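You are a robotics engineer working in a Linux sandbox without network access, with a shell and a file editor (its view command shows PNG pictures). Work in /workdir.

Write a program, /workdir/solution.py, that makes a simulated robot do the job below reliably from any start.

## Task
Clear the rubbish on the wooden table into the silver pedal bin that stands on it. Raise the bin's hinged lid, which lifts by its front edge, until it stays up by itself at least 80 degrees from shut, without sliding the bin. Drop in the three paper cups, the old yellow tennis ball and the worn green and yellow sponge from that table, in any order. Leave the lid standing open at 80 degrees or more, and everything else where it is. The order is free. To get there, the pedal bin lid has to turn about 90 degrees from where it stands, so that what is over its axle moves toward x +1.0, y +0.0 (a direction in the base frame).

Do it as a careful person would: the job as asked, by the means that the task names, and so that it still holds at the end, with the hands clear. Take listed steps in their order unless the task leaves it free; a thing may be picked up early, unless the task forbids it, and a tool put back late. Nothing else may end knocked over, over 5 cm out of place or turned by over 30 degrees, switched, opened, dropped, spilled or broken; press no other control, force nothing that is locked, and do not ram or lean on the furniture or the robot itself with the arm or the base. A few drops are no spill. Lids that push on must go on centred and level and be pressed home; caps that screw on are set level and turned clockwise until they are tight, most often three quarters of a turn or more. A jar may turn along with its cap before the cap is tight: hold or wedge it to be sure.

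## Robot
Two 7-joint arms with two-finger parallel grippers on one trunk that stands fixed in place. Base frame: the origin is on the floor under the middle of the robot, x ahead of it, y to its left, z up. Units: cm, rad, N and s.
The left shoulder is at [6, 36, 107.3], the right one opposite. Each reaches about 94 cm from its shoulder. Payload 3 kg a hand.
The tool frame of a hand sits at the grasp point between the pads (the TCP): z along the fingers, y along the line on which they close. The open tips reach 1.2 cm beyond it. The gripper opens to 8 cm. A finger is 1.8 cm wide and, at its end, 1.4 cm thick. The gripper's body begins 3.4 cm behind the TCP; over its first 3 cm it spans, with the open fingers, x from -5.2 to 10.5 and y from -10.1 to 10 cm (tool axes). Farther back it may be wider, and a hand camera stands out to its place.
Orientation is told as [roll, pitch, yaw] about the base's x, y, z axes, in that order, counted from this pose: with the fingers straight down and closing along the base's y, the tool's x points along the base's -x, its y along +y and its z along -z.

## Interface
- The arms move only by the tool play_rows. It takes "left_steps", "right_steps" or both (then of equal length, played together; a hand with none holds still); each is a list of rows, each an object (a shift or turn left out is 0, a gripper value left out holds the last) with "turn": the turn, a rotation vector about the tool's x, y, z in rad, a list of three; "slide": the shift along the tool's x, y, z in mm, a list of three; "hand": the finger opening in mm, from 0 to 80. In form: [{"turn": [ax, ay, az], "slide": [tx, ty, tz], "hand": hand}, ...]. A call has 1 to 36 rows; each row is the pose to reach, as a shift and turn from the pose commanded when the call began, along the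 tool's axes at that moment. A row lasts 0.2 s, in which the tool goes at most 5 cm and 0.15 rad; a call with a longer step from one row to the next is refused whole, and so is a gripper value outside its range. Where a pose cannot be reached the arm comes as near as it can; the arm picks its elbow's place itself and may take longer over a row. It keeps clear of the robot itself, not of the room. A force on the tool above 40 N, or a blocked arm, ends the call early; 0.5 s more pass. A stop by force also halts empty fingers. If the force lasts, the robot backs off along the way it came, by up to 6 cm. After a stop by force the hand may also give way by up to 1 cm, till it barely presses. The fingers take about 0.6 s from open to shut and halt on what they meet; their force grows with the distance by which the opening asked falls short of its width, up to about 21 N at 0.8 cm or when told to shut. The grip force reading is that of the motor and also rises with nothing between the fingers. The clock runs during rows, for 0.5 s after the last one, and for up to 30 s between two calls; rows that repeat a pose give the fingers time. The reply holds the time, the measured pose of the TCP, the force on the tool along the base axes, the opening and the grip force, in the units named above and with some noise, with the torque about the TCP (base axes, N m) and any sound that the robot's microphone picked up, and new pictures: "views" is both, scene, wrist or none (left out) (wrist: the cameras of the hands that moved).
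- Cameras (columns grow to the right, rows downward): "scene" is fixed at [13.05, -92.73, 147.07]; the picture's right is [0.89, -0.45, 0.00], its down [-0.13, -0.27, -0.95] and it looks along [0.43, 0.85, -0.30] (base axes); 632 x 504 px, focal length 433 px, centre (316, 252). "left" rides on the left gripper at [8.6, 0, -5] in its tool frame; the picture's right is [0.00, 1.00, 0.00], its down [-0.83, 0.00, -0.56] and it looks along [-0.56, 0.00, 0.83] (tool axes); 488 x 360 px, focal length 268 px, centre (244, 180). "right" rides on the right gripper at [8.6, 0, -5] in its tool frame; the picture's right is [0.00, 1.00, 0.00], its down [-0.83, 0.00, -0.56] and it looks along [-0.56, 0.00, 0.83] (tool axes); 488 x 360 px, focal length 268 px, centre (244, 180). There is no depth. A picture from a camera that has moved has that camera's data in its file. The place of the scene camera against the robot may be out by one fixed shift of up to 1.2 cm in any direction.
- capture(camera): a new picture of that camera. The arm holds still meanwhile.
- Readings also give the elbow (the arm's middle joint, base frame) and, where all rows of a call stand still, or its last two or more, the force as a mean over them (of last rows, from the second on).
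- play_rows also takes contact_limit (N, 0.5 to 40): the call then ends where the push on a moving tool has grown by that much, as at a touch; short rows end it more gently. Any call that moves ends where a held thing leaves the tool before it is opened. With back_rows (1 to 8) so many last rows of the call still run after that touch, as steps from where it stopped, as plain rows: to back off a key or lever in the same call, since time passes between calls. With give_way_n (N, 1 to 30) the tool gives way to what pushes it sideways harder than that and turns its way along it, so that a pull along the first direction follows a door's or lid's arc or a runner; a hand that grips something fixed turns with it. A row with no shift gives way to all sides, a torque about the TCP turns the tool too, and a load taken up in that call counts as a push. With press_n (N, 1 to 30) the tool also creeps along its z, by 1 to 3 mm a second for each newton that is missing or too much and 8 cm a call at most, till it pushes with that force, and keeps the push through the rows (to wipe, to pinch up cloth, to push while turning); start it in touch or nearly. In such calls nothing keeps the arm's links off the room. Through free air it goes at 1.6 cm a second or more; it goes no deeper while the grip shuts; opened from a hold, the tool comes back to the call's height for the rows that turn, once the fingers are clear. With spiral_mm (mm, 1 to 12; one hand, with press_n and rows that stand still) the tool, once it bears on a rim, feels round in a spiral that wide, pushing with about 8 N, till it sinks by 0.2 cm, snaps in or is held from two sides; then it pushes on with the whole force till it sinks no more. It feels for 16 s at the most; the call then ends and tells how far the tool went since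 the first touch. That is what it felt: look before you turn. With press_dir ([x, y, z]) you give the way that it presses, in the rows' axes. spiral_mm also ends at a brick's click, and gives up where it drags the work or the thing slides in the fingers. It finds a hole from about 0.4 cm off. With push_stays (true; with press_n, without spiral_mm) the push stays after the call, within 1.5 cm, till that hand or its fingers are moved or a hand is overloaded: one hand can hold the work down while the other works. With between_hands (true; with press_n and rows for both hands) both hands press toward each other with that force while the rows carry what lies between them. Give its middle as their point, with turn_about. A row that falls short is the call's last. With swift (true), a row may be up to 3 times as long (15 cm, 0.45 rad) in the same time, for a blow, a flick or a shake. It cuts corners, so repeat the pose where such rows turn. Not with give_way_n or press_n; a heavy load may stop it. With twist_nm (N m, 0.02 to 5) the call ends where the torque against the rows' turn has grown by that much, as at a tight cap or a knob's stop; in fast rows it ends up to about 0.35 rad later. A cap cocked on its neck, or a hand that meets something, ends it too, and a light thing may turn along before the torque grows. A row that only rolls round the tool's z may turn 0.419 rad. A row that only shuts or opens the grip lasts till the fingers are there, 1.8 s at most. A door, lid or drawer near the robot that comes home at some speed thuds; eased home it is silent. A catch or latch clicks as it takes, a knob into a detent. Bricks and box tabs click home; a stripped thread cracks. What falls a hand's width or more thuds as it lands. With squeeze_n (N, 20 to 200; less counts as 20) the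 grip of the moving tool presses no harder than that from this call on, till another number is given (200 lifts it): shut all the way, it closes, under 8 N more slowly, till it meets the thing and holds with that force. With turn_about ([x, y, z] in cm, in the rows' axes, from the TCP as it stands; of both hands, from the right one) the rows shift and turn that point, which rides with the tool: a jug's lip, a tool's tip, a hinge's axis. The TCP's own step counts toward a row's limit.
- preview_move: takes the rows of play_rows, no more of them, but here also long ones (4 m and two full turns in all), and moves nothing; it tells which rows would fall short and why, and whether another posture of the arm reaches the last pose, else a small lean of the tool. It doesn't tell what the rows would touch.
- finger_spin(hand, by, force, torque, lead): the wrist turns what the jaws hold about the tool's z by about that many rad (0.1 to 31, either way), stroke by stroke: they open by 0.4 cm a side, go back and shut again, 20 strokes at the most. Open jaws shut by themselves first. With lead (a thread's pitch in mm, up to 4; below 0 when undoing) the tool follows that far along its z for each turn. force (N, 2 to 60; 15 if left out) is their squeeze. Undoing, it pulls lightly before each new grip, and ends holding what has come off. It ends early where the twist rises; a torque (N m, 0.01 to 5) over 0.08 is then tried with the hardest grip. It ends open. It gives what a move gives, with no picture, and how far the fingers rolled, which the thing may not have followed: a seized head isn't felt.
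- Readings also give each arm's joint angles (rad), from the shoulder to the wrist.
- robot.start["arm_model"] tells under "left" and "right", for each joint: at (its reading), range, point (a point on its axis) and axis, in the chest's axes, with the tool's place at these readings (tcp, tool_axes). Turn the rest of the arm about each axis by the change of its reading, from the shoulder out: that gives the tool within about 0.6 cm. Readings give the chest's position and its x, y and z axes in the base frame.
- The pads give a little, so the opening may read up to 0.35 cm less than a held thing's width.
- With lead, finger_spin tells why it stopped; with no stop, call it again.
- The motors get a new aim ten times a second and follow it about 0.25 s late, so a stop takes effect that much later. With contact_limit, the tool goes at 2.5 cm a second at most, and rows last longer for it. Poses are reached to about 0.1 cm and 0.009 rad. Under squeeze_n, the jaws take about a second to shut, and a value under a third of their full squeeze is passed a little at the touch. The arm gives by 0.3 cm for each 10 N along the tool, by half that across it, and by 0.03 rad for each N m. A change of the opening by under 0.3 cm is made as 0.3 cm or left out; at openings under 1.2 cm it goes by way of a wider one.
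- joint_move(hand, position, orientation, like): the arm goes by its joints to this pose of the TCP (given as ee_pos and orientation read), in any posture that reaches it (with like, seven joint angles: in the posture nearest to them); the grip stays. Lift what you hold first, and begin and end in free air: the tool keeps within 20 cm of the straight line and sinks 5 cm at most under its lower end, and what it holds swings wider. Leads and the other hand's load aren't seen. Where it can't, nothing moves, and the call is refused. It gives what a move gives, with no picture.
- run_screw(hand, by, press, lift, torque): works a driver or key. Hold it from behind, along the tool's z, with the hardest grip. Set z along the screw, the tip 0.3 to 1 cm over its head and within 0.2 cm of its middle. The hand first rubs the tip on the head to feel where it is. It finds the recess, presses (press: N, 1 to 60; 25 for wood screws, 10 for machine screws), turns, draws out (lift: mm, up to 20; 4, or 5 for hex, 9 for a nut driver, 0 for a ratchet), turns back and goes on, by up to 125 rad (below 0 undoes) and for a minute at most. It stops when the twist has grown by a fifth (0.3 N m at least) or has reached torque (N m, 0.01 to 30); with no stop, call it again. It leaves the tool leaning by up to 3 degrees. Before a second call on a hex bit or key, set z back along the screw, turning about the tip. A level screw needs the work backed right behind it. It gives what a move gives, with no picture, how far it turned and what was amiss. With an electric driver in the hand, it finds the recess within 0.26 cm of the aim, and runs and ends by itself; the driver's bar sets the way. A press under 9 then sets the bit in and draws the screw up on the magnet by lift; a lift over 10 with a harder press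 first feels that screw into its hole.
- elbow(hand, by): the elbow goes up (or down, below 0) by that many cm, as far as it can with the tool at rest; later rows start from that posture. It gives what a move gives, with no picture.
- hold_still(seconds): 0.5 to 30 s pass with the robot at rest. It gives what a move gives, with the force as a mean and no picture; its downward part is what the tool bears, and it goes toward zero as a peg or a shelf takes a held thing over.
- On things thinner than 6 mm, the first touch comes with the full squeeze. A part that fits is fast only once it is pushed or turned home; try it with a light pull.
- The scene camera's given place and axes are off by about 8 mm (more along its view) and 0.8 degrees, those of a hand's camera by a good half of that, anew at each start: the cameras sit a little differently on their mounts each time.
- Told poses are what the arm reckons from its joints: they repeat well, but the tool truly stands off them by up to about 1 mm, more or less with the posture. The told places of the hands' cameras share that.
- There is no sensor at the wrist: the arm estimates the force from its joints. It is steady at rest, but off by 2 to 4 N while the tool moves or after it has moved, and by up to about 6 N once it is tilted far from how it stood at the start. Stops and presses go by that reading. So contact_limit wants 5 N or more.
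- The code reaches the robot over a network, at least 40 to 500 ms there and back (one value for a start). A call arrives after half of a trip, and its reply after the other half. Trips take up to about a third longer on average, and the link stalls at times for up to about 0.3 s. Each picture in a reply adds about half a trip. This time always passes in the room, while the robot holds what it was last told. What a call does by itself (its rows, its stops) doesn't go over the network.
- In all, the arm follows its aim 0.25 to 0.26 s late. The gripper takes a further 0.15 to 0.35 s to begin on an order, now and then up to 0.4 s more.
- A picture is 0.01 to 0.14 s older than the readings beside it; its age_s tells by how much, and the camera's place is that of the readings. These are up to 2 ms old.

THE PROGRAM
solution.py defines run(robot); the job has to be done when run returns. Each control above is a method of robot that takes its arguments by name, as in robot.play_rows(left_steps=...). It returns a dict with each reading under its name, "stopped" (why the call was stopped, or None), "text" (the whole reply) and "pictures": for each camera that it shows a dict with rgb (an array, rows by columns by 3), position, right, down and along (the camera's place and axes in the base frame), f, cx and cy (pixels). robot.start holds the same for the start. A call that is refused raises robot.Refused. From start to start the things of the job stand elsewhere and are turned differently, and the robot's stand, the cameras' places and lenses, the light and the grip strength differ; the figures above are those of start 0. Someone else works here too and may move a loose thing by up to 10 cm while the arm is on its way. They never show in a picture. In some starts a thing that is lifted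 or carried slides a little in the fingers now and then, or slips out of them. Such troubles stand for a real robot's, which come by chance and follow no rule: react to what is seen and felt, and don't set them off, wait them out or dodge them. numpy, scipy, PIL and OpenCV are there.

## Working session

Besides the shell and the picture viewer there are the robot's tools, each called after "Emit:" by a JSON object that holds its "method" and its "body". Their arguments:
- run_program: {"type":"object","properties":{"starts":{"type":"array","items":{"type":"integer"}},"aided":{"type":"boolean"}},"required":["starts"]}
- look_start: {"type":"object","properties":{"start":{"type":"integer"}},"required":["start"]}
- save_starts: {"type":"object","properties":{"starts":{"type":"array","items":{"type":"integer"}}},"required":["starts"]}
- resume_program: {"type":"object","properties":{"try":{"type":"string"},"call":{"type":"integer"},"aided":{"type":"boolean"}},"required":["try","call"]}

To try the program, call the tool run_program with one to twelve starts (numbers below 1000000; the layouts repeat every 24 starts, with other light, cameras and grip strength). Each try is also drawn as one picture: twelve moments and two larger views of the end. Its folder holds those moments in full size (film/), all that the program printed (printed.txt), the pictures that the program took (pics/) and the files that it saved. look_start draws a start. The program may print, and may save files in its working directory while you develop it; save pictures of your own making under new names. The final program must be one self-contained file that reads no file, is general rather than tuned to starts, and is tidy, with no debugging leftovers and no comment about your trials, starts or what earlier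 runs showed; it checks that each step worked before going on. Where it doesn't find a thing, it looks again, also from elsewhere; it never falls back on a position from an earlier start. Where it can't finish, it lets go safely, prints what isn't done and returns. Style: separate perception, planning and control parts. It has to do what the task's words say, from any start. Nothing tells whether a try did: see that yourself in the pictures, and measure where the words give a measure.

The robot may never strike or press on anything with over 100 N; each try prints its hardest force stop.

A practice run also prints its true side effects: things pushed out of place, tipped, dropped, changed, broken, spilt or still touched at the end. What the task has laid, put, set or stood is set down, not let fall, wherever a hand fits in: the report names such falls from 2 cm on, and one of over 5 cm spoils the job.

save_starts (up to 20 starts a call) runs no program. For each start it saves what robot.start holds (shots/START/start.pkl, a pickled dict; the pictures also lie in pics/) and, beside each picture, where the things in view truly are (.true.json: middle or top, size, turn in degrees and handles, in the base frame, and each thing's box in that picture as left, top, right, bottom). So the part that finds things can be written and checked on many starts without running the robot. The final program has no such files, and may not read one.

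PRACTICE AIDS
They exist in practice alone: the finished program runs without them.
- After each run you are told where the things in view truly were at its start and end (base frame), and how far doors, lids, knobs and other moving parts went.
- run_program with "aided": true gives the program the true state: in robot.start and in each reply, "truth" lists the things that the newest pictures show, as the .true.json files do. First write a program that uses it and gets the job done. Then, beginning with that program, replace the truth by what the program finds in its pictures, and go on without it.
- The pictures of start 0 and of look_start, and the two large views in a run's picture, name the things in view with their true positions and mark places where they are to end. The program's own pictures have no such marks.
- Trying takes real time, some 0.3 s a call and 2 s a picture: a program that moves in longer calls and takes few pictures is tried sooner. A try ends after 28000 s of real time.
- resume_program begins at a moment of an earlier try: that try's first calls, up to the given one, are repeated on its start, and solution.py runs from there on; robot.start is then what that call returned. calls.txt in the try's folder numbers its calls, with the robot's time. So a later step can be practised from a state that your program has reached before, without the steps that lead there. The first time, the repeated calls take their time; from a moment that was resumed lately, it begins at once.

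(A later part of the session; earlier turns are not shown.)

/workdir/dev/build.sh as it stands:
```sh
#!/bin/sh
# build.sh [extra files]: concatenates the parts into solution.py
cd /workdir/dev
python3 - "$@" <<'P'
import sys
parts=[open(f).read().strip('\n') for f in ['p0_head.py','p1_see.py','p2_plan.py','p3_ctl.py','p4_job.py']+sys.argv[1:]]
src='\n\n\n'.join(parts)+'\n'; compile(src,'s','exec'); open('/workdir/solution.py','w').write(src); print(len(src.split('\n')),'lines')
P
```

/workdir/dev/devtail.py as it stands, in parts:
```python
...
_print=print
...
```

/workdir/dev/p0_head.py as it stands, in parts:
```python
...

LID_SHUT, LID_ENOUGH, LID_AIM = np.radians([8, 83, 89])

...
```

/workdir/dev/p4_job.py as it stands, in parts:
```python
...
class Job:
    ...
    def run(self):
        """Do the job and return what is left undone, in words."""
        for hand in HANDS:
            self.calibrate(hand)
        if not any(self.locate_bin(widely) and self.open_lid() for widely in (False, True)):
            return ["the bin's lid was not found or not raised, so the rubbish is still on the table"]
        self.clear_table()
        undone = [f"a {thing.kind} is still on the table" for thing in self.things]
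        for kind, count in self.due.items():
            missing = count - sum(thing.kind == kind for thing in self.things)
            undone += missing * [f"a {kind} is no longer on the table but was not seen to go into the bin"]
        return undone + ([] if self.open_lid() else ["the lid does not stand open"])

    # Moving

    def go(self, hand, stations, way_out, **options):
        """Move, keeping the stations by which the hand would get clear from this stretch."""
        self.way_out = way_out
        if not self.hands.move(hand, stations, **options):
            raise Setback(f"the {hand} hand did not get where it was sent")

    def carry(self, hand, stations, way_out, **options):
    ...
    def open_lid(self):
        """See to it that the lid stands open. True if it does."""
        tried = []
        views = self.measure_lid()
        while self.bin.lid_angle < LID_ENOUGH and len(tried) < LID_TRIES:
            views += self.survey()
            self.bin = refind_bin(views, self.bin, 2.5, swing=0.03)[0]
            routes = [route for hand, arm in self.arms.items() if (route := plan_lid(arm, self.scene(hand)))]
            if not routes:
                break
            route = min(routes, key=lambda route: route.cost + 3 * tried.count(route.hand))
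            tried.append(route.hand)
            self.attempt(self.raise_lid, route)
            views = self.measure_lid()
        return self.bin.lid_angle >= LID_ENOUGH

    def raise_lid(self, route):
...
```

```bash
cd /workdir/dev; python3 - <<'E'
s=open('p0_head.py').read()
s=s.replace("LID_SHUT, LID_ENOUGH, LID_AIM = np.radians([8, 83, 89])","LID_SHUT, LID_UP, LID_ENOUGH, LID_AIM = np.radians([8, 75, 83, 89])"); open('p0_head.py','w').write(s)
s=open('p4_job.py').read()
old='''        """See to it that the lid stands open. True if it does."""'''
new='''        """See to it that the lid stands well open. True if it at least stays up clear of the mouth."""'''
assert old in s; s=s.replace(old,new)
old="        return self.bin.lid_angle >= LID_ENOUGH\n"
assert old in s; s=s.replace(old,"        return self.bin.lid_angle >= LID_UP\n")
old=s[s.index('        self.clear_table()\n'):s.index('    # Moving')]
new='''        self.clear_table()
        undone = [f"a {thing.kind} is still on the table" for thing in self.things]
        for kind, count in self.due.items():
            missing = count - sum(thing.kind == kind for thing in self.things)
            undone += missing * [f"a {kind} is no longer on the table but was not seen to go into the bin"]
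        self.open_lid()
        return undone + (["the lid does not stand fully open"] if self.bin.lid_angle < LID_ENOUGH else [])

'''
s=s.replace(old,new); open('p4_job.py','w').write(s)
E
cat > lidlow.py <<'E'

_fa=find_lid_angle
def find_lid_angle(views,b):
    a=_fa(views,b); return min(a,np.radians(81)) if a>1 else a
def clear_table(self): _print('would clear the table now')
Job.clear_table=clear_table
E
./build.sh devtail.py lidlow.py
```

```text
1487 lines
```

Emit:
{"method": "run_program", "body": {"starts": [805,20,18], "aided": true}}

```text
start 805: the program ran to its end; ended at 353 s after 125 calls; force stops 0; side effects: none; picture: runs/053_start805/film.png
truly, at the start (base frame, cm): pedal bin lid middle [74.9, 5.0, 112.3], turned to -0.0 degrees (shut 0.0, open 94.0); paper cup middle [61.5, -26.2, 81.6], turned -25.0 degrees; pedal bin middle [75.0, 5.0, 93.2], turned -90.0 degrees; paper cup middle [87.4, 28.7, 81.6], turned 47.0 degrees; paper cup middle [76.0, -21.3, 81.6], turned -118.0 degrees; tennis ball middle [61.4, 41.0, 79.3], turned 49.0 degrees; sponge middle [53.8, 11.8, 77.6]
truly, at the end (base frame, cm): pedal bin lid middle [88.6, 5.0, 123.5], turned to 88.7 degrees (shut 0.0, open 94.0); paper cup middle [61.5, -26.2, 81.6], turned -25.0 degrees; pedal bin middle [75.0, 5.0, 93.2], turned -90.0 degrees; paper cup middle [87.4, 28.7, 81.6], turned 47.0 degrees; paper cup middle [76.0, -21.3, 81.6], turned -118.0 degrees; tennis ball middle [61.4, 41.0, 79.3], turned 49.0 degrees; sponge middle [53.8, 11.8, 77.6]
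truly, parts that move: pedal bin lid turns from 0 (shut) to 94 (open) degrees: -0 at the start, -0 to 88.7 on the way, 88.7 at the end; pedal turns from 0 (shut) to 6 (open) degrees: -0 at the start, -0 to -0 on the way, -0 at the end; table box left latch turns from 0 (shut) to 150 (open) degrees: 148 at the start, 148 to 148 on the way, 148 at the end
The lid stands at 81 degrees.
The lid stands at 81 degrees.
The lid stands at 81 degrees.
would clear the table now
The lid stands at 81 degrees.
The lid stands at 81 degrees.
The lid stands at 81 degrees.
The lid stands at 81 degrees.
Not done: a sponge is still on the table; a cup is still on the table; a cup is still on the table; a ball is still on the table; a cup is still on the table; the lid does not stand fully open.

start 20: the program ran to its end; ended at 320 s after 125 calls; force stops 0; side effects: none; picture: runs/053_start20/film.png
truly, at the start (base frame, cm): pedal bin lid middle [59.9, -25.0, 112.3], turned to -0.0 degrees (shut 0.0, open 94.0); paper cup middle [45.3, -44.9, 81.6], turned 72.0 degrees; pedal bin middle [60.0, -25.0, 93.2], turned -90.0 degrees; paper cup middle [69.4, 3.6, 81.6], turned -13.0 degrees; paper cup middle [64.5, -53.5, 81.6], turned 92.0 degrees; tennis ball middle [85.8, -3.3, 79.3], turned -149.0 degrees; sponge middle [36.1, 9.4, 77.6]
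truly, at the end (base frame, cm): pedal bin lid middle [73.4, -25.0, 123.6], turned to 87.7 degrees (shut 0.0, open 94.0); paper cup middle [45.3, -44.9, 81.6], turned 72.0 degrees; pedal bin middle [60.0, -25.0, 93.2], turned -90.0 degrees; paper cup middle [69.4, 3.6, 81.6], turned -13.0 degrees; paper cup middle [64.5, -53.5, 81.6], turned 92.0 degrees; tennis ball middle [85.8, -3.3, 79.3], turned -149.0 degrees; sponge middle [36.1, 9.4, 77.6]
truly, parts that move: pedal bin lid turns from 0 (shut) to 94 (open) degrees: -0 at the start, -0 to 87.7 on the way, 87.7 at the end; pedal turns from 0 (shut) to 6 (open) degrees: -0 at the start, -0 to -0 on the way, -0 at the end
The lid stands at 81 degrees.
The lid stands at 81 degrees.
The lid stands at 81 degrees.
would clear the table now
The lid stands at 81 degrees.
The lid stands at 81 degrees.
The lid stands at 81 degrees.
The lid stands at 81 degrees.
Not done: a cup is still on the table; a sponge is still on the table; a cup is still on the table; a cup is still on the table; a ball is still on the table; the lid does not stand fully open.

start 18: the program ran to its end; ended at 370 s after 125 calls; force stops 0; side effects: none; picture: runs/053_start18/film.png
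truly, at the start (base frame, cm): pedal bin lid middle [59.9, 15.0, 112.3], turned to -0.0 degrees (shut 0.0, open 94.0); paper cup middle [50.7, -9.0, 81.6], turned -170.0 degrees; pedal bin middle [60.0, 15.0, 93.2], turned -90.0 degrees; paper cup middle [47.9, 42.0, 81.6], turned 77.0 degrees; paper cup middle [68.8, -7.0, 81.6], turned 38.0 degrees; tennis ball middle [82.2, 40.9, 79.3], turned -101.0 degrees; sponge middle [26.6, 23.4, 77.6]
truly, at the end (base frame, cm): pedal bin lid middle [73.8, 15.0, 123.5], turned to 89.5 degrees (shut 0.0, open 94.0); paper cup middle [50.7, -9.0, 81.6], turned -170.0 degrees; pedal bin middle [60.0, 15.0, 93.2], turned -90.0 degrees; paper cup middle [47.9, 42.0, 81.6], turned 77.0 degrees; paper cup middle [68.8, -7.0, 81.6], turned 38.0 degrees; tennis ball middle [82.2, 40.9, 79.3], turned -101.0 degrees; sponge middle [26.6, 23.4, 77.6]
truly, parts that move: pedal bin lid turns from 0 (shut) to 94 (open) degrees: -0 at the start, -0 to 89.5 on the way, 89.5 at the end; pedal turns from 0 (shut) to 6 (open) degrees: -0 at the start, -0 to -0 on the way, -0 at the end; table box left latch turns from 0 (shut) to 150 (open) degrees: 148 at the start, 148 to 148 on the way, 148 at the end
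The lid stands at 81 degrees.
The lid stands at 81 degrees.
The lid stands at 81 degrees.
would clear the table now
The lid stands at 81 degrees.
The lid stands at 81 degrees.
The lid stands at 81 degrees.
The lid stands at 81 degrees.
Not done: a cup is still on the table; a cup is still on the table; a cup is still on the table; a ball is still on the table; a sponge is no longer on the table but was not seen to go into the bin; the lid does not stand fully open.
```

```bash
cd /workdir/dev; ./build.sh devtail.py
```

```text
1480 lines
```

Emit:
{"method": "run_program", "body": {"starts": [812,813,814,815,816,817,818,819,820,821,822,823]}}

```text
start 812: the program ran to its end; ended at 528 s after 181 calls; force stops 0; side effects: none; picture: runs/054_start812/film.png
truly, at the start (base frame, cm): pedal bin lid middle [59.9, -25.0, 112.3], turned to -0.0 degrees (shut 0.0, open 94.0); paper cup middle [45.3, -44.9, 81.6], turned 72.0 degrees; pedal bin middle [60.0, -25.0, 93.2], turned -90.0 degrees; paper cup middle [69.4, 3.6, 81.6], turned -13.0 degrees; paper cup middle [64.5, -53.5, 81.6], turned 92.0 degrees; tennis ball middle [85.8, -3.3, 79.3], turned -149.0 degrees; sponge middle [36.1, 9.4, 77.6]
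truly, at the end (base frame, cm): pedal bin lid middle [73.9, -25.0, 123.5], turned to 90.1 degrees (shut 0.0, open 94.0); pedal bin middle [60.0, -25.0, 93.2], turned -90.0 degrees; paper cup middle [63.4, -27.6, 85.2], turned 64.0 degrees
truly, parts that move: pedal bin lid turns from 0 (shut) to 94 (open) degrees: -0 at the start, -0 to 90.1 on the way, 90.1 at the end; pedal turns from 0 (shut) to 6 (open) degrees: -0 at the start, -0 to -0 on the way, -0 at the end; table box left latch turns from 0 (shut) to 150 (open) degrees: 148 at the start, 148 to 148 on the way, 148 at the end; table box carry handle turns from 0 (shut) to 92 (open) degrees: -0 at the start, -0 to -0 on the way, -0 at the end; table box right latch turns from 0 (shut) to 150 (open) degrees: 148 at the start, 148 to 148 on the way, 148 at the end
Setback: the cup is not where it was seen before.

start 813: the program ran to its end; ended at 373 s after 156 calls; force stops 0; side effects: none; picture: runs/054_start813/film.png
truly, at the start (base frame, cm): pedal bin lid middle [64.9, 0.0, 112.3], turned to -0.0 degrees (shut 0.0, open 94.0); paper cup middle [56.8, -24.5, 81.6], turned 178.0 degrees; pedal bin middle [65.0, 0.0, 93.2], turned -90.0 degrees; paper cup middle [55.2, 22.3, 81.6], turned -82.0 degrees; paper cup middle [68.7, -30.6, 81.6], turned 69.0 degrees; tennis ball middle [89.1, 19.6, 79.3], turned 12.0 degrees; sponge middle [47.4, 36.0, 77.6]
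truly, at the end (base frame, cm): pedal bin lid middle [78.7, 0.0, 123.5], turned to 89.1 degrees (shut 0.0, open 94.0); pedal bin middle [65.0, 0.0, 93.2], turned -90.0 degrees
truly, parts that move: pedal bin lid turns from 0 (shut) to 94 (open) degrees: -0 at the start, -0 to 89.1 on the way, 89.1 at the end; pedal turns from 0 (shut) to 6 (open) degrees: -0 at the start, -0 to -0 on the way, -0 at the end; table box left latch turns from 0 (shut) to 150 (open) degrees: 148 at the start, 148 to 148 on the way, 148 at the end; table box carry handle turns from 0 (shut) to 92 (open) degrees: -0 at the start, -0 to -0 on the way, -0 at the end; table box right latch turns from 0 (shut) to 150 (open) degrees: 148 at the start, 148 to 148 on the way, 148 at the end

start 814: the program ran to its end; ended at 437 s after 190 calls; force stops 0; side effects: none; picture: runs/054_start814/film.png
truly, at the start (base frame, cm): pedal bin lid middle [69.9, -5.0, 112.3], turned to -0.0 degrees (shut 0.0, open 94.0); paper cup middle [57.5, -25.0, 81.6], turned -180.0 degrees; pedal bin middle [70.0, -5.0, 93.2], turned -90.0 degrees; paper cup middle [59.5, 20.7, 81.6], turned -16.0 degrees; paper cup middle [63.5, -36.7, 81.6], turned -4.0 degrees; tennis ball middle [86.4, 15.9, 79.3], turned 91.0 degrees; sponge middle [41.0, 31.6, 77.6]
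truly, at the end (base frame, cm): pedal bin lid middle [83.9, -5.0, 123.5], turned to 89.7 degrees (shut 0.0, open 94.0); pedal bin middle [70.0, -5.0, 93.2], turned -90.0 degrees
truly, parts that move: pedal bin lid turns from 0 (shut) to 94 (open) degrees: -0 at the start, -0 to 89.7 on the way, 89.7 at the end; pedal turns from 0 (shut) to 6 (open) degrees: -0 at the start, -0 to -0 on the way, -0 at the end; table box left latch turns from 0 (shut) to 150 (open) degrees: 148 at the start, 148 to 148 on the way, 148 at the end; table box right latch turns from 0 (shut) to 150 (open) degrees: 148 at the start, 148 to 148 on the way, 148 at the end; table box carry handle turns from 0 (shut) to 92 (open) degrees: -0 at the start, -0 to -0 on the way, -0 at the end
   cup [ 63.4 -36.6] up1.0 s0.75/0.25 d0.4 right c2.8 n115 tilt40 o4.5
   [120 play_rows] stopped in row 5 (right hand): the held thing left the tool; the commanded pose is now the  ['cup [ 63.4 -36.6] up1.0 s0.75/0.25 d0.4 right c2.8 n115 tilt40 o4.5']
Setback: the cup slipped out of the fingers.
   cup [ 55.  -31.3] up0.1 s0.90/0.41 d0.5 right c4.6 n149 tilt47 o4.5

start 815: the program ran to its end; ended at 374 s after 155 calls; force stops 0; side effects: none; picture: runs/054_start815/film.png
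truly, at the start (base frame, cm): pedal bin lid middle [64.9, 0.0, 112.3], turned to -0.0 degrees (shut 0.0, open 94.0); paper cup middle [51.9, -26.5, 81.6], turned -94.0 degrees; pedal bin middle [65.0, 0.0, 93.2], turned -90.0 degrees; paper cup middle [57.3, 33.2, 81.6], turned -177.0 degrees; paper cup middle [89.4, -18.2, 81.6], turned 2.0 degrees; tennis ball middle [84.4, 29.3, 79.3], turned 93.0 degrees; sponge middle [34.1, 13.4, 77.6]
truly, at the end (base frame, cm): pedal bin lid middle [78.6, 0.0, 123.5], turned to 88.5 degrees (shut 0.0, open 94.0); pedal bin middle [65.0, 0.0, 93.2], turned -90.0 degrees
truly, parts that move: pedal bin lid turns from 0 (shut) to 94 (open) degrees: -0 at the start, -0 to 88.5 on the way, 88.5 at the end; pedal turns from 0 (shut) to 6 (open) degrees: -0 at the start, -0 to -0 on the way, -0 at the end; table box left latch turns from 0 (shut) to 150 (open) degrees: 148 at the start, 148 to 148 on the way, 148 at the end; table box carry handle turns from 0 (shut) to 92 (open) degrees: -0 at the start, -0 to -0 on the way, -0 at the end

start 816: the program ran to its end; ended at 426 s after 179 calls; force stops 0; side effects: none; picture: runs/054_start816/film.png
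truly, at the start (base frame, cm): pedal bin lid middle [74.9, -10.0, 112.3], turned to -0.0 degrees (shut 0.0, open 94.0); paper cup middle [65.1, -37.1, 81.6], turned -116.0 degrees; pedal bin middle [75.0, -10.0, 93.2], turned -90.0 degrees; paper cup middle [60.1, 23.6, 81.6], turned 112.0 degrees; paper cup middle [79.7, -35.8, 81.6], turned -142.0 degrees; tennis ball middle [78.4, 22.4, 79.3], turned 37.0 degrees; sponge middle [47.1, 26.5, 77.6]
truly, at the end (base frame, cm): pedal bin lid middle [88.7, -10.0, 123.5], turned to 89.0 degrees (shut 0.0, open 94.0); pedal bin middle [75.0, -10.0, 93.2], turned -90.0 degrees
truly, parts that move: pedal bin lid turns from 0 (shut) to 94 (open) degrees: -0 at the start, -0 to 89 on the way, 89 at the end; pedal turns from 0 (shut) to 6 (open) degrees: -0 at the start, -0 to -0 on the way, -0 at the end; table box left latch turns from 0 (shut) to 150 (open) degrees: 148 at the start, 148 to 148 on the way, 148 at the end; table box carry handle turns from 0 (shut) to 92 (open) degrees: -0 at the start, -0 to -0 on the way, -0 at the end
Setback: the cup is not where it was seen before.

start 817: the program ran to its end; ended at 454 s after 172 calls; force stops 0; side effects: none; picture: runs/054_start817/film.png
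truly, at the start (base frame, cm): pedal bin lid middle [64.9, 10.0, 112.3], turned to -0.0 degrees (shut 0.0, open 94.0); paper cup middle [70.5, -18.7, 81.6], turned 103.0 degrees; pedal bin middle [65.0, 10.0, 93.2], turned -90.0 degrees; paper cup middle [72.9, 37.2, 81.6], turned 85.0 degrees; paper cup middle [83.8, -1.3, 81.6], turned 83.0 degrees; tennis ball middle [84.6, 35.8, 79.3], turned 122.0 degrees; sponge middle [36.2, 23.2, 77.6]
truly, at the end (base frame, cm): pedal bin lid middle [78.8, 10.0, 123.5], turned to 89.3 degrees (shut 0.0, open 94.0); pedal bin middle [65.0, 10.0, 93.2], turned -90.0 degrees
truly, parts that move: pedal bin lid turns from 0 (shut) to 94 (open) degrees: -0 at the start, -0 to 89.3 on the way, 89.3 at the end; pedal turns from 0 (shut) to 6 (open) degrees: -0 at the start, -0 to -0 on the way, -0 at the end; table box left latch turns from 0 (shut) to 150 (open) degrees: 148 at the start, 148 to 148 on the way, 148 at the end; table box carry handle turns from 0 (shut) to 92 (open) degrees: -0 at the start, -0 to -0 on the way, -0 at the end

start 818: the program ran to its end; ended at 415 s after 156 calls; force stops 0; side effects: none; picture: runs/054_start818/film.png
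truly, at the start (base frame, cm): pedal bin lid middle [59.9, -15.0, 112.3], turned to -0.0 degrees (shut 0.0, open 94.0); paper cup middle [51.0, -34.0, 81.6], turned -11.0 degrees; pedal bin middle [60.0, -15.0, 93.2], turned -90.0 degrees; paper cup middle [49.3, 12.9, 81.6], turned -114.0 degrees; paper cup middle [84.0, -34.6, 81.6], turned -9.0 degrees; tennis ball middle [72.4, 7.6, 79.3], turned -105.0 degrees; sponge middle [32.9, 12.4, 77.6]
truly, at the end (base frame, cm): pedal bin lid middle [73.6, -15.0, 123.5], turned to 88.6 degrees (shut 0.0, open 94.0); pedal bin middle [60.0, -15.0, 93.2], turned -90.0 degrees
truly, parts that move: pedal bin lid turns from 0 (shut) to 94 (open) degrees: -0 at the start, -0 to 88.6 on the way, 88.6 at the end; pedal turns from 0 (shut) to 6 (open) degrees: -0 at the start, -0 to -0 on the way, -0 at the end; table box left latch turns from 0 (shut) to 150 (open) degrees: 148 at the start, 148 to 148 on the way, 148 at the end; table box carry handle turns from 0 (shut) to 92 (open) degrees: -0 at the start, -0 to -0 on the way, -0 at the end
The lid stands at 86 degrees.
The lid stands at 86 degrees.

start 819: the program ran to its end; ended at 373 s after 157 calls; force stops 0; side effects: none; picture: runs/054_start819/film.png
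truly, at the start (base frame, cm): pedal bin lid middle [64.9, -5.0, 112.3], turned to -0.0 degrees (shut 0.0, open 94.0); paper cup middle [50.8, -29.8, 81.6], turned -111.0 degrees; pedal bin middle [65.0, -5.0, 93.2], turned -90.0 degrees; paper cup middle [51.3, 20.8, 81.6], turned -161.0 degrees; paper cup middle [84.8, -32.5, 81.6], turned -25.0 degrees; tennis ball middle [66.3, 27.5, 79.3], turned -3.0 degrees; sponge middle [33.7, 2.9, 77.6]
truly, at the end (base frame, cm): pedal bin lid middle [78.9, -5.0, 123.5], turned to 89.9 degrees (shut 0.0, open 94.0); pedal bin middle [65.0, -5.0, 93.2], turned -90.0 degrees; paper cup middle [67.8, 1.6, 87.3], turned -99.0 degrees
truly, parts that move: pedal bin lid turns from 0 (shut) to 94 (open) degrees: -0 at the start, -0 to 89.9 on the way, 89.9 at the end; pedal turns from 0 (shut) to 6 (open) degrees: -0 at the start, -0 to -0 on the way, -0 at the end; table box left latch turns from 0 (shut) to 150 (open) degrees: 148 at the start, 148 to 148 on the way, 148 at the end; table box carry handle turns from 0 (shut) to 92 (open) degrees: -0 at the start, -0 to -0 on the way, -0 at the end

start 820: the program ran to its end; ended at 412 s after 183 calls; force stops 0; side effects: none; picture: runs/054_start820/film.png
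truly, at the start (base frame, cm): pedal bin lid middle [64.9, 5.0, 112.3], turned to -0.0 degrees (shut 0.0, open 94.0); paper cup middle [54.2, -26.0, 81.6], turned 162.0 degrees; pedal bin middle [65.0, 5.0, 93.2], turned -90.0 degrees; paper cup middle [52.4, 35.5, 81.6], turned -88.0 degrees; paper cup middle [84.4, -21.2, 81.6], turned 135.0 degrees; tennis ball middle [85.3, 35.9, 79.3], turned -8.0 degrees; sponge middle [31.3, 34.8, 77.6]
truly, at the end (base frame, cm): pedal bin lid middle [78.7, 5.0, 123.5], turned to 88.9 degrees (shut 0.0, open 94.0); pedal bin middle [65.0, 5.0, 93.2], turned -90.0 degrees
truly, parts that move: pedal bin lid turns from 0 (shut) to 94 (open) degrees: -0 at the start, -0 to 88.9 on the way, 88.9 at the end; pedal turns from 0 (shut) to 6 (open) degrees: -0 at the start, -0 to -0 on the way, -0 at the end; table box left latch turns from 0 (shut) to 150 (open) degrees: 148 at the start, 148 to 148 on the way, 148 at the end; table box right latch turns from 0 (shut) to 150 (open) degrees: 148 at the start, 148 to 148 on the way, 148 at the end; table box carry handle turns from 0 (shut) to 92 (open) degrees: -0 at the start, -0 to -0 on the way, -0 at the end
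Setback: the cup is not where it was seen before.

start 821: the program ran to its end; ended at 366 s after 153 calls; force stops 0; side effects: none; picture: runs/054_start821/film.png
truly, at the start (base frame, cm): pedal bin lid middle [69.9, -5.0, 112.3], turned to -0.0 degrees (shut 0.0, open 94.0); paper cup middle [56.7, -30.5, 81.6], turned -176.0 degrees; pedal bin middle [70.0, -5.0, 93.2], turned -90.0 degrees; paper cup middle [61.2, 23.6, 81.6], turned 20.0 degrees; paper cup middle [85.6, -32.6, 81.6], turned -120.0 degrees; tennis ball middle [87.4, 16.1, 79.3], turned -64.0 degrees; sponge middle [38.2, -9.7, 77.6]
truly, at the end (base frame, cm): pedal bin lid middle [83.8, -5.0, 123.5], turned to 89.3 degrees (shut 0.0, open 94.0); pedal bin middle [70.0, -5.0, 93.2], turned -90.0 degrees
truly, parts that move: pedal bin lid turns from 0 (shut) to 94 (open) degrees: -0 at the start, -0 to 89.3 on the way, 89.3 at the end; pedal turns from 0 (shut) to 6 (open) degrees: -0 at the start, -0 to -0 on the way, -0 at the end; table box left latch turns from 0 (shut) to 150 (open) degrees: 148 at the start, 148 to 148 on the way, 148 at the end; table box carry handle turns from 0 (shut) to 92 (open) degrees: -0 at the start, -0 to -0 on the way, -0 at the end
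The lid stands at 86 degrees.
The lid stands at 86 degrees.

start 822: the program ran to its end; ended at 479 s after 188 calls; force stops 0; side effects: none; picture: runs/054_start822/film.png
truly, at the start (base frame, cm): pedal bin lid middle [69.9, 10.0, 112.3], turned to -0.0 degrees (shut 0.0, open 94.0); paper cup middle [61.2, -10.7, 81.6], turned 87.0 degrees; pedal bin middle [70.0, 10.0, 93.2], turned -90.0 degrees; paper cup middle [55.6, 40.3, 81.6], turned -175.0 degrees; paper cup middle [83.8, -9.9, 81.6], turned 150.0 degrees; tennis ball middle [84.0, 29.1, 79.3], turned 72.0 degrees; sponge middle [38.9, 24.5, 77.6]
truly, at the end (base frame, cm): pedal bin lid middle [83.9, 10.0, 123.5], turned to 89.8 degrees (shut 0.0, open 94.0); pedal bin middle [70.0, 10.0, 93.2], turned -90.0 degrees
truly, parts that move: pedal bin lid turns from 0 (shut) to 94 (open) degrees: -0 at the start, -0 to 89.8 on the way, 89.8 at the end; pedal turns from 0 (shut) to 6 (open) degrees: -0 at the start, -0 to -0 on the way, -0 at the end; table box left latch turns from 0 (shut) to 150 (open) degrees: 148 at the start, 148 to 148 on the way, 148 at the end; table box carry handle turns from 0 (shut) to 92 (open) degrees: -0 at the start, -0 to -0 on the way, -0 at the end
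The lid stands at 87 degrees.
   [73 play_rows] stopped in row 5 (left hand): the held thing left the tool; the commanded pose is now the   ['cup [55.7 40.2] up1.0 s0.87/0.93 d0.8 left c0.7 n71 tilt5 o4.5']
Setback: the cup slipped out of the fingers.
The lid stands at 87 degrees.

start 823: the program ran to its end; ended at 391 s after 153 calls; force stops 0; side effects: none; picture: runs/054_start823/film.png
truly, at the start (base frame, cm): pedal bin lid middle [59.9, -5.0, 112.3], turned to -0.0 degrees (shut 0.0, open 94.0); paper cup middle [54.8, -27.4, 81.6], turned -2.0 degrees; pedal bin middle [60.0, -5.0, 93.2], turned -90.0 degrees; paper cup middle [50.6, 27.3, 81.6], turned -18.0 degrees; paper cup middle [76.2, -28.5, 81.6], turned 117.0 degrees; tennis ball middle [75.1, 13.4, 79.3], turned -92.0 degrees; sponge middle [37.7, 2.4, 77.6]
truly, at the end (base frame, cm): pedal bin lid middle [73.7, -5.0, 123.5], turned to 89.2 degrees (shut 0.0, open 94.0); pedal bin middle [60.0, -5.0, 93.2], turned -90.0 degrees; paper cup middle [64.2, -6.1, 93.6], turned 107.0 degrees
truly, parts that move: pedal bin lid turns from 0 (shut) to 94 (open) degrees: -0 at the start, -0 to 89.2 on the way, 89.2 at the end; pedal turns from 0 (shut) to 6 (open) degrees: -0 at the start, -0 to -0 on the way, -0 at the end; table box left latch turns from 0 (shut) to 150 (open) degrees: 148 at the start, 148 to 148 on the way, 148 at the end; table box carry handle turns from 0 (shut) to 92 (open) degrees: -0 at the start, -0 to -0 on the way, -0 at the end
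```

Emit:
{"method": "run_program", "body": {"starts": [836,860,884,908,838,862,886,837,839,863,842,834]}}

```text
start 836: the program ran to its end; ended at 915 s after 337 calls; force stops 0; side effects: none; picture: runs/055_start836/film.png
truly, at the start (base frame, cm): pedal bin lid middle [59.9, -25.0, 112.3], turned to -0.0 degrees (shut 0.0, open 94.0); paper cup middle [45.3, -44.9, 81.6], turned 72.0 degrees; pedal bin middle [60.0, -25.0, 93.2], turned -90.0 degrees; paper cup middle [69.4, 3.6, 81.6], turned -13.0 degrees; paper cup middle [64.5, -53.5, 81.6], turned 92.0 degrees; tennis ball middle [85.8, -3.3, 79.3], turned -149.0 degrees; sponge middle [36.1, 9.4, 77.6]
truly, at the end (base frame, cm): pedal bin lid middle [73.6, -25.0, 123.5], turned to 88.4 degrees (shut 0.0, open 94.0); paper cup middle [62.4, -20.6, 87.0], turned 120.0 degrees; pedal bin middle [60.0, -25.0, 93.2], turned -90.0 degrees; paper cup middle [61.2, -58.6, 81.9], turned 132.0 degrees
truly, parts that move: pedal bin lid turns from 0 (shut) to 94 (open) degrees: -0 at the start, -0 to 88.4 on the way, 88.4 at the end; pedal turns from 0 (shut) to 6 (open) degrees: -0 at the start, -0 to -0 on the way, -0 at the end; table box left latch turns from 0 (shut) to 150 (open) degrees: 148 at the start, 148 to 148 on the way, 148 at the end; table box carry handle turns from 0 (shut) to 92 (open) degrees: -0 at the start, -0 to -0 on the way, -0 at the end; table box right latch turns from 0 (shut) to 150 (open) degrees: 148 at the start, 148 to 148 on the way, 148 at the end
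   cup [ 64.5 -53.4] up1.0 s0.79/0.47 d0.8 right c6.5 n91 tilt11 o4.5
   [95 play_rows] stopped in row 9 (right hand): the held thing left the tool; the commanded pose is now the  ['cup [ 64.5 -53.4] up1.0 s0.79/0.47 d0.8 right c6.5 n91 tilt11 o4.5']
Setback: the cup slipped out of the fingers.
Setback: the cup is not where it was seen before.
Setback: the cup is not where it was seen before.
Setback: the cup is not where it was seen before.
Setback: the cup is not where it was seen before.
Setback: the cup is not where it was seen before.
Setback: the cup is not where it was seen before.
Setback: the cup is not where it was seen before.
Not done: a cup is still on the table.

start 860: the program ran to its end; ended at 388 s after 156 calls; force stops 0; side effects: none; picture: runs/055_start860/film.png
truly, at the start (base frame, cm): pedal bin lid middle [59.9, -25.0, 112.3], turned to -0.0 degrees (shut 0.0, open 94.0); paper cup middle [45.3, -44.9, 81.6], turned 72.0 degrees; pedal bin middle [60.0, -25.0, 93.2], turned -90.0 degrees; paper cup middle [69.4, 3.6, 81.6], turned -13.0 degrees; paper cup middle [64.5, -53.5, 81.6], turned 92.0 degrees; tennis ball middle [85.8, -3.3, 79.3], turned -149.0 degrees; sponge middle [36.1, 9.4, 77.6]
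truly, at the end (base frame, cm): pedal bin lid middle [73.5, -25.0, 123.5], turned to 88.2 degrees (shut 0.0, open 94.0); paper cup middle [60.3, -18.7, 86.8], turned -174.0 degrees; pedal bin middle [60.0, -25.0, 93.2], turned -90.0 degrees
truly, parts that move: pedal bin lid turns from 0 (shut) to 94 (open) degrees: -0 at the start, -0 to 88.2 on the way, 88.2 at the end; pedal turns from 0 (shut) to 6 (open) degrees: -0 at the start, -0 to -0 on the way, -0 at the end; table box left latch turns from 0 (shut) to 150 (open) degrees: 148 at the start, 148 to 148 on the way, 148 at the end; table box carry handle turns from 0 (shut) to 92 (open) degrees: -0 at the start, -0 to -0 on the way, -0 at the end; table box right latch turns from 0 (shut) to 150 (open) degrees: 148 at the start, 148 to 148 on the way, 148 at the end
The lid stands at 86 degrees.
   ball [86.  -3.3] up1.0 s0.63/0.90 d0.5 left c7.2 n136 tilt51 o8.0

start 884: the program ran to its end; ended at 375 s after 156 calls; force stops 0; side effects: none; picture: runs/055_start884/film.png
truly, at the start (base frame, cm): pedal bin lid middle [59.9, -25.0, 112.3], turned to -0.0 degrees (shut 0.0, open 94.0); paper cup middle [45.3, -44.9, 81.6], turned 72.0 degrees; pedal bin middle [60.0, -25.0, 93.2], turned -90.0 degrees; paper cup middle [69.4, 3.6, 81.6], turned -13.0 degrees; paper cup middle [64.5, -53.5, 81.6], turned 92.0 degrees; tennis ball middle [85.8, -3.3, 79.3], turned -149.0 degrees; sponge middle [36.1, 9.4, 77.6]
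truly, at the end (base frame, cm): pedal bin lid middle [73.7, -25.0, 123.5], turned to 89.0 degrees (shut 0.0, open 94.0); pedal bin middle [60.0, -25.0, 93.2], turned -90.0 degrees; paper cup middle [65.0, -23.4, 83.1], turned 7.0 degrees
truly, parts that move: pedal bin lid turns from 0 (shut) to 94 (open) degrees: -0 at the start, -0 to 89 on the way, 89 at the end; pedal turns from 0 (shut) to 6 (open) degrees: -0 at the start, -0 to -0 on the way, -0 at the end; table box left latch turns from 0 (shut) to 150 (open) degrees: 148 at the start, 148 to 148 on the way, 148 at the end; table box carry handle turns from 0 (shut) to 92 (open) degrees: -0 at the start, -0 to -0 on the way, -0 at the end; table box right latch turns from 0 (shut) to 150 (open) degrees: 148 at the start, 148 to 148 on the way, 148 at the end
   ball [85.9 -3.4] up1.0 s0.80/0.90 d0.8 left c7.6 n136 tilt51 o8.0

start 908: the program ran to its end; ended at 407 s after 156 calls; force stops 0; side effects: none; picture: runs/055_start908/film.png
truly, at the start (base frame, cm): pedal bin lid middle [59.9, -25.0, 112.3], turned to -0.0 degrees (shut 0.0, open 94.0); paper cup middle [45.3, -44.9, 81.6], turned 72.0 degrees; pedal bin middle [60.0, -25.0, 93.2], turned -90.0 degrees; paper cup middle [69.4, 3.6, 81.6], turned -13.0 degrees; paper cup middle [64.5, -53.5, 81.6], turned 92.0 degrees; tennis ball middle [85.8, -3.3, 79.3], turned -149.0 degrees; sponge middle [36.1, 9.4, 77.6]
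truly, at the end (base frame, cm): pedal bin lid middle [73.7, -25.0, 123.5], turned to 88.9 degrees (shut 0.0, open 94.0); pedal bin middle [60.0, -25.0, 93.2], turned -90.0 degrees; paper cup middle [58.6, -30.4, 89.5], turned -82.0 degrees; paper cup middle [64.4, -23.4, 88.5], turned 91.0 degrees
truly, parts that move: pedal bin lid turns from 0 (shut) to 94 (open) degrees: -0 at the start, -0 to 88.9 on the way, 88.9 at the end; pedal turns from 0 (shut) to 6 (open) degrees: -0 at the start, -0 to -0 on the way, -0 at the end; table box left latch turns from 0 (shut) to 150 (open) degrees: 148 at the start, 148 to 148 on the way, 148 at the end; table box carry handle turns from 0 (shut) to 92 (open) degrees: -0 at the start, -0 to -0 on the way, -0 at the end
   cup [ 64.6 -53.3] up1.0 s0.82/0.54 d0.7 right c6.2 n93 tilt11 o4.5
   ball [85.5 -3.3] up1.0 s0.65/0.89 d0.9 right c8.3 n136 tilt31 o8.0

start 838: the program ran to its end; ended at 454 s after 189 calls; force stops 0; side effects: none; picture: runs/055_start838/film.png
truly, at the start (base frame, cm): pedal bin lid middle [69.9, -5.0, 112.3], turned to -0.0 degrees (shut 0.0, open 94.0); paper cup middle [57.5, -25.0, 81.6], turned 180.0 degrees; pedal bin middle [70.0, -5.0, 93.2], turned -90.0 degrees; paper cup middle [59.5, 20.7, 81.6], turned -16.0 degrees; paper cup middle [63.5, -36.7, 81.6], turned -4.0 degrees; tennis ball middle [86.4, 15.9, 79.3], turned 91.0 degrees; sponge middle [41.0, 31.6, 77.6]
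truly, at the end (base frame, cm): pedal bin lid middle [83.9, -5.0, 123.5], turned to 89.8 degrees (shut 0.0, open 94.0); pedal bin middle [70.0, -5.0, 93.2], turned -90.0 degrees; paper cup middle [74.7, -3.8, 90.7], turned 24.0 degrees
truly, parts that move: pedal bin lid turns from 0 (shut) to 94 (open) degrees: -0 at the start, -0 to 89.8 on the way, 89.8 at the end; pedal turns from 0 (shut) to 6 (open) degrees: -0 at the start, -0 to -0 on the way, -0 at the end; table box left latch turns from 0 (shut) to 150 (open) degrees: 148 at the start, 148 to 148 on the way, 148 at the end; table box carry handle turns from 0 (shut) to 92 (open) degrees: -0 at the start, -0 to -0 on the way, -0 at the end; table box right latch turns from 0 (shut) to 150 (open) degrees: 148 at the start, 148 to 148 on the way, 148 at the end
   [119 play_rows] stopped in row 6 (right hand): the held thing left the tool; the commanded pose is now the  ['cup [ 63.5 -36.9] up1.0 s0.72/0.58 d0.8 right c2.0 n114 tilt21 o4.5']
Setback: the cup slipped out of the fingers.

start 862: the program ran to its end; ended at 419 s after 155 calls; force stops 0; side effects: none; picture: runs/055_start862/film.png
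truly, at the start (base frame, cm): pedal bin lid middle [69.9, -5.0, 112.3], turned to -0.0 degrees (shut 0.0, open 94.0); paper cup middle [57.5, -25.0, 81.6], turned 180.0 degrees; pedal bin middle [70.0, -5.0, 93.2], turned -90.0 degrees; paper cup middle [59.5, 20.7, 81.6], turned -16.0 degrees; paper cup middle [63.5, -36.7, 81.6], turned -4.0 degrees; tennis ball middle [86.4, 15.9, 79.3], turned 91.0 degrees; sponge middle [41.0, 31.6, 77.6]
truly, at the end (base frame, cm): pedal bin lid middle [83.9, -5.0, 123.5], turned to 89.7 degrees (shut 0.0, open 94.0); pedal bin middle [70.0, -5.0, 93.2], turned -90.0 degrees
truly, parts that move: pedal bin lid turns from 0 (shut) to 94 (open) degrees: -0 at the start, -0 to 89.7 on the way, 89.7 at the end; pedal turns from 0 (shut) to 6 (open) degrees: -0 at the start, -0 to -0 on the way, -0 at the end; table box left latch turns from 0 (shut) to 150 (open) degrees: 148 at the start, 145 to 148 on the way, 145 at the end; table box right latch turns from 0 (shut) to 150 (open) degrees: 148 at the start, 148 to 148 on the way, 148 at the end; table box carry handle turns from 0 (shut) to 92 (open) degrees: -0 at the start, -0 to -0 on the way, -0 at the end
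   cup [ 63.7 -37.4] up1.0 s0.73/0.28 d0.9 right c2.9 n114 tilt40 o4.5

start 886: the program ran to its end; ended at 454 s after 183 calls; force stops 0; side effects: none; picture: runs/055_start886/film.png
truly, at the start (base frame, cm): pedal bin lid middle [69.9, -5.0, 112.3], turned to -0.0 degrees (shut 0.0, open 94.0); paper cup middle [57.5, -25.0, 81.6], turned 180.0 degrees; pedal bin middle [70.0, -5.0, 93.2], turned -90.0 degrees; paper cup middle [59.5, 20.7, 81.6], turned -16.0 degrees; paper cup middle [63.5, -36.7, 81.6], turned -4.0 degrees; tennis ball middle [86.4, 15.9, 79.3], turned 91.0 degrees; sponge middle [41.0, 31.6, 77.6]
truly, at the end (base frame, cm): pedal bin lid middle [84.0, -5.0, 123.5], turned to 90.5 degrees (shut 0.0, open 94.0); pedal bin middle [70.0, -5.0, 93.2], turned -90.0 degrees
truly, parts that move: pedal bin lid turns from 0 (shut) to 94 (open) degrees: -0 at the start, -0 to 90.5 on the way, 90.5 at the end; pedal turns from 0 (shut) to 6 (open) degrees: -0 at the start, -0 to -0 on the way, -0 at the end; table box left latch turns from 0 (shut) to 150 (open) degrees: 148 at the start, 148 to 148 on the way, 148 at the end; table box carry handle turns from 0 (shut) to 92 (open) degrees: -0 at the start, -0 to -0 on the way, -0 at the end; table box right latch turns from 0 (shut) to 150 (open) degrees: 148 at the start, 148 to 148 on the way, 148 at the end
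Setback: the cup is not where it was seen before.

start 837: the program ran to its end; ended at 381 s after 156 calls; force stops 0; side effects: none; picture: runs/055_start837/film.png
truly, at the start (base frame, cm): pedal bin lid middle [64.9, 0.0, 112.3], turned to -0.0 degrees (shut 0.0, open 94.0); paper cup middle [56.8, -24.5, 81.6], turned 178.0 degrees; pedal bin middle [65.0, 0.0, 93.2], turned -90.0 degrees; paper cup middle [55.2, 22.3, 81.6], turned -82.0 degrees; paper cup middle [68.7, -30.6, 81.6], turned 69.0 degrees; tennis ball middle [89.1, 19.6, 79.3], turned 12.0 degrees; sponge middle [47.4, 36.0, 77.6]
truly, at the end (base frame, cm): pedal bin lid middle [78.7, 0.0, 123.5], turned to 88.9 degrees (shut 0.0, open 94.0); pedal bin middle [65.0, 0.0, 93.2], turned -90.0 degrees
truly, parts that move: pedal bin lid turns from 0 (shut) to 94 (open) degrees: -0 at the start, -0 to 88.9 on the way, 88.9 at the end; pedal turns from 0 (shut) to 6 (open) degrees: -0 at the start, -0 to -0 on the way, -0 at the end; table box left latch turns from 0 (shut) to 150 (open) degrees: 148 at the start, 148 to 148 on the way, 148 at the end; table box carry handle turns from 0 (shut) to 92 (open) degrees: -0 at the start, -0 to -0 on the way, -0 at the end; table box right latch turns from 0 (shut) to 150 (open) degrees: 148 at the start, 148 to 148 on the way, 148 at the end

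start 839: the program ran to its end; ended at 443 s after 187 calls; force stops 0; side effects: none; picture: runs/055_start839/film.png
truly, at the start (base frame, cm): pedal bin lid middle [64.9, 0.0, 112.3], turned to -0.0 degrees (shut 0.0, open 94.0); paper cup middle [51.9, -26.5, 81.6], turned -94.0 degrees; pedal bin middle [65.0, 0.0, 93.2], turned -90.0 degrees; paper cup middle [57.3, 33.2, 81.6], turned -177.0 degrees; paper cup middle [89.4, -18.2, 81.6], turned 2.0 degrees; tennis ball middle [84.4, 29.3, 79.3], turned 93.0 degrees; sponge middle [34.1, 13.4, 77.6]
truly, at the end (base frame, cm): pedal bin lid middle [78.6, 0.0, 123.5], turned to 88.6 degrees (shut 0.0, open 94.0); pedal bin middle [65.0, 0.0, 93.2], turned -90.0 degrees
truly, parts that move: pedal bin lid turns from 0 (shut) to 94 (open) degrees: -0 at the start, -0 to 88.6 on the way, 88.6 at the end; pedal turns from 0 (shut) to 6 (open) degrees: -0 at the start, -0 to -0 on the way, -0 at the end; table box left latch turns from 0 (shut) to 150 (open) degrees: 148 at the start, 148 to 148 on the way, 148 at the end; table box carry handle turns from 0 (shut) to 92 (open) degrees: -0 at the start, -0 to -0 on the way, -0 at the end
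   [76 play_rows] stopped in row 2 (left hand): the force on the tool changed by as much as was asked; the c  ['cup [ 52.1 -26.2] up1.0 s0.51/0.65 d0.4 left c0.6 n71 tilt11 o4.5']
Setback: the left hand did not get its load where it was sent.

start 863: the program ran to its end; ended at 473 s after 189 calls; force stops 0; side effects: none; picture: runs/055_start863/film.png
truly, at the start (base frame, cm): pedal bin lid middle [64.9, 0.0, 112.3], turned to -0.0 degrees (shut 0.0, open 94.0); paper cup middle [51.9, -26.5, 81.6], turned -94.0 degrees; pedal bin middle [65.0, 0.0, 93.2], turned -90.0 degrees; paper cup middle [57.3, 33.2, 81.6], turned -177.0 degrees; paper cup middle [89.4, -18.2, 81.6], turned 2.0 degrees; tennis ball middle [84.4, 29.3, 79.3], turned 93.0 degrees; sponge middle [34.1, 13.4, 77.6]
truly, at the end (base frame, cm): pedal bin lid middle [78.8, 0.0, 123.5], turned to 89.3 degrees (shut 0.0, open 94.0); pedal bin middle [65.0, 0.0, 93.2], turned -90.0 degrees
truly, parts that move: pedal bin lid turns from 0 (shut) to 94 (open) degrees: -0 at the start, -0 to 89.3 on the way, 89.3 at the end; pedal turns from 0 (shut) to 6 (open) degrees: -0 at the start, -0 to -0 on the way, -0 at the end; table box left latch turns from 0 (shut) to 150 (open) degrees: 148 at the start, 148 to 148 on the way, 148 at the end; table box carry handle turns from 0 (shut) to 92 (open) degrees: -0 at the start, -0 to -0 on the way, -0 at the end
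   [96 play_rows] stopped in row 6 (left hand): the held thing left the tool; the commanded pose is now the   ['cup [57.2 33.1] up1.0 s0.84/0.99 d0.2 left c0.9 n92 tilt11 o4.5']
Setback: the cup slipped out of the fingers.
   cup [64.9 26. ] up0.1 s0.99/0.88 d0.4 left c5.0 n124 tilt10 o8.0
   [129 play_rows] stopped in row 5 (left hand): the held thing left the tool; the commanded pose is now the   ['cup [64.9 26. ] up0.1 s0.99/0.88 d0.4 left c5.0 n124 tilt10 o8.0']

start 842: the program ran to its end; ended at 471 s after 181 calls; force stops 0; side effects: none; picture: runs/055_start842/film.png
truly, at the start (base frame, cm): pedal bin lid middle [59.9, -15.0, 112.3], turned to -0.0 degrees (shut 0.0, open 94.0); paper cup middle [51.0, -34.0, 81.6], turned -11.0 degrees; pedal bin middle [60.0, -15.0, 93.2], turned -90.0 degrees; paper cup middle [49.3, 12.9, 81.6], turned -114.0 degrees; paper cup middle [84.0, -34.6, 81.6], turned -9.0 degrees; tennis ball middle [72.4, 7.6, 79.3], turned -105.0 degrees; sponge middle [32.9, 12.4, 77.6]
truly, at the end (base frame, cm): pedal bin lid middle [73.9, -15.0, 123.5], turned to 89.8 degrees (shut 0.0, open 94.0); paper cup middle [64.9, -20.6, 91.1], turned 30.0 degrees; pedal bin middle [60.0, -15.0, 93.2], turned -90.0 degrees
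truly, parts that move: pedal bin lid turns from 0 (shut) to 94 (open) degrees: -0 at the start, -0 to 89.8 on the way, 89.8 at the end; pedal turns from 0 (shut) to 6 (open) degrees: -0 at the start, -0 to -0 on the way, -0 at the end; table box left latch turns from 0 (shut) to 150 (open) degrees: 148 at the start, 148 to 148 on the way, 148 at the end; table box carry handle turns from 0 (shut) to 92 (open) degrees: -0 at the start, -0 to -0 on the way, -0 at the end
Setback: the cup is not where it was seen before.

start 834: the program ran to its end; ended at 432 s after 170 calls; force stops 0; side effects: none; picture: runs/055_start834/film.png
truly, at the start (base frame, cm): pedal bin lid middle [59.9, 15.0, 112.3], turned to -0.0 degrees (shut 0.0, open 94.0); paper cup middle [50.7, -9.0, 81.6], turned -171.0 degrees; pedal bin middle [60.0, 15.0, 93.2], turned -90.0 degrees; paper cup middle [47.9, 42.0, 81.6], turned 77.0 degrees; paper cup middle [68.8, -7.0, 81.6], turned 38.0 degrees; tennis ball middle [82.2, 40.9, 79.3], turned -101.0 degrees; sponge middle [26.6, 23.4, 77.6]
truly, at the end (base frame, cm): pedal bin lid middle [73.9, 15.0, 123.5], turned to 89.7 degrees (shut 0.0, open 94.0); pedal bin middle [60.0, 15.0, 93.2], turned -90.0 degrees
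truly, parts that move: pedal bin lid turns from 0 (shut) to 94 (open) degrees: -0 at the start, -0 to 89.7 on the way, 89.7 at the end; pedal turns from 0 (shut) to 6 (open) degrees: -0 at the start, -0 to -0 on the way, -0 at the end; table box left latch turns from 0 (shut) to 150 (open) degrees: 148 at the start, 148 to 148 on the way, 148 at the end; table box carry handle turns from 0 (shut) to 92 (open) degrees: -0 at the start, -0 to -0 on the way, -0 at the end
```

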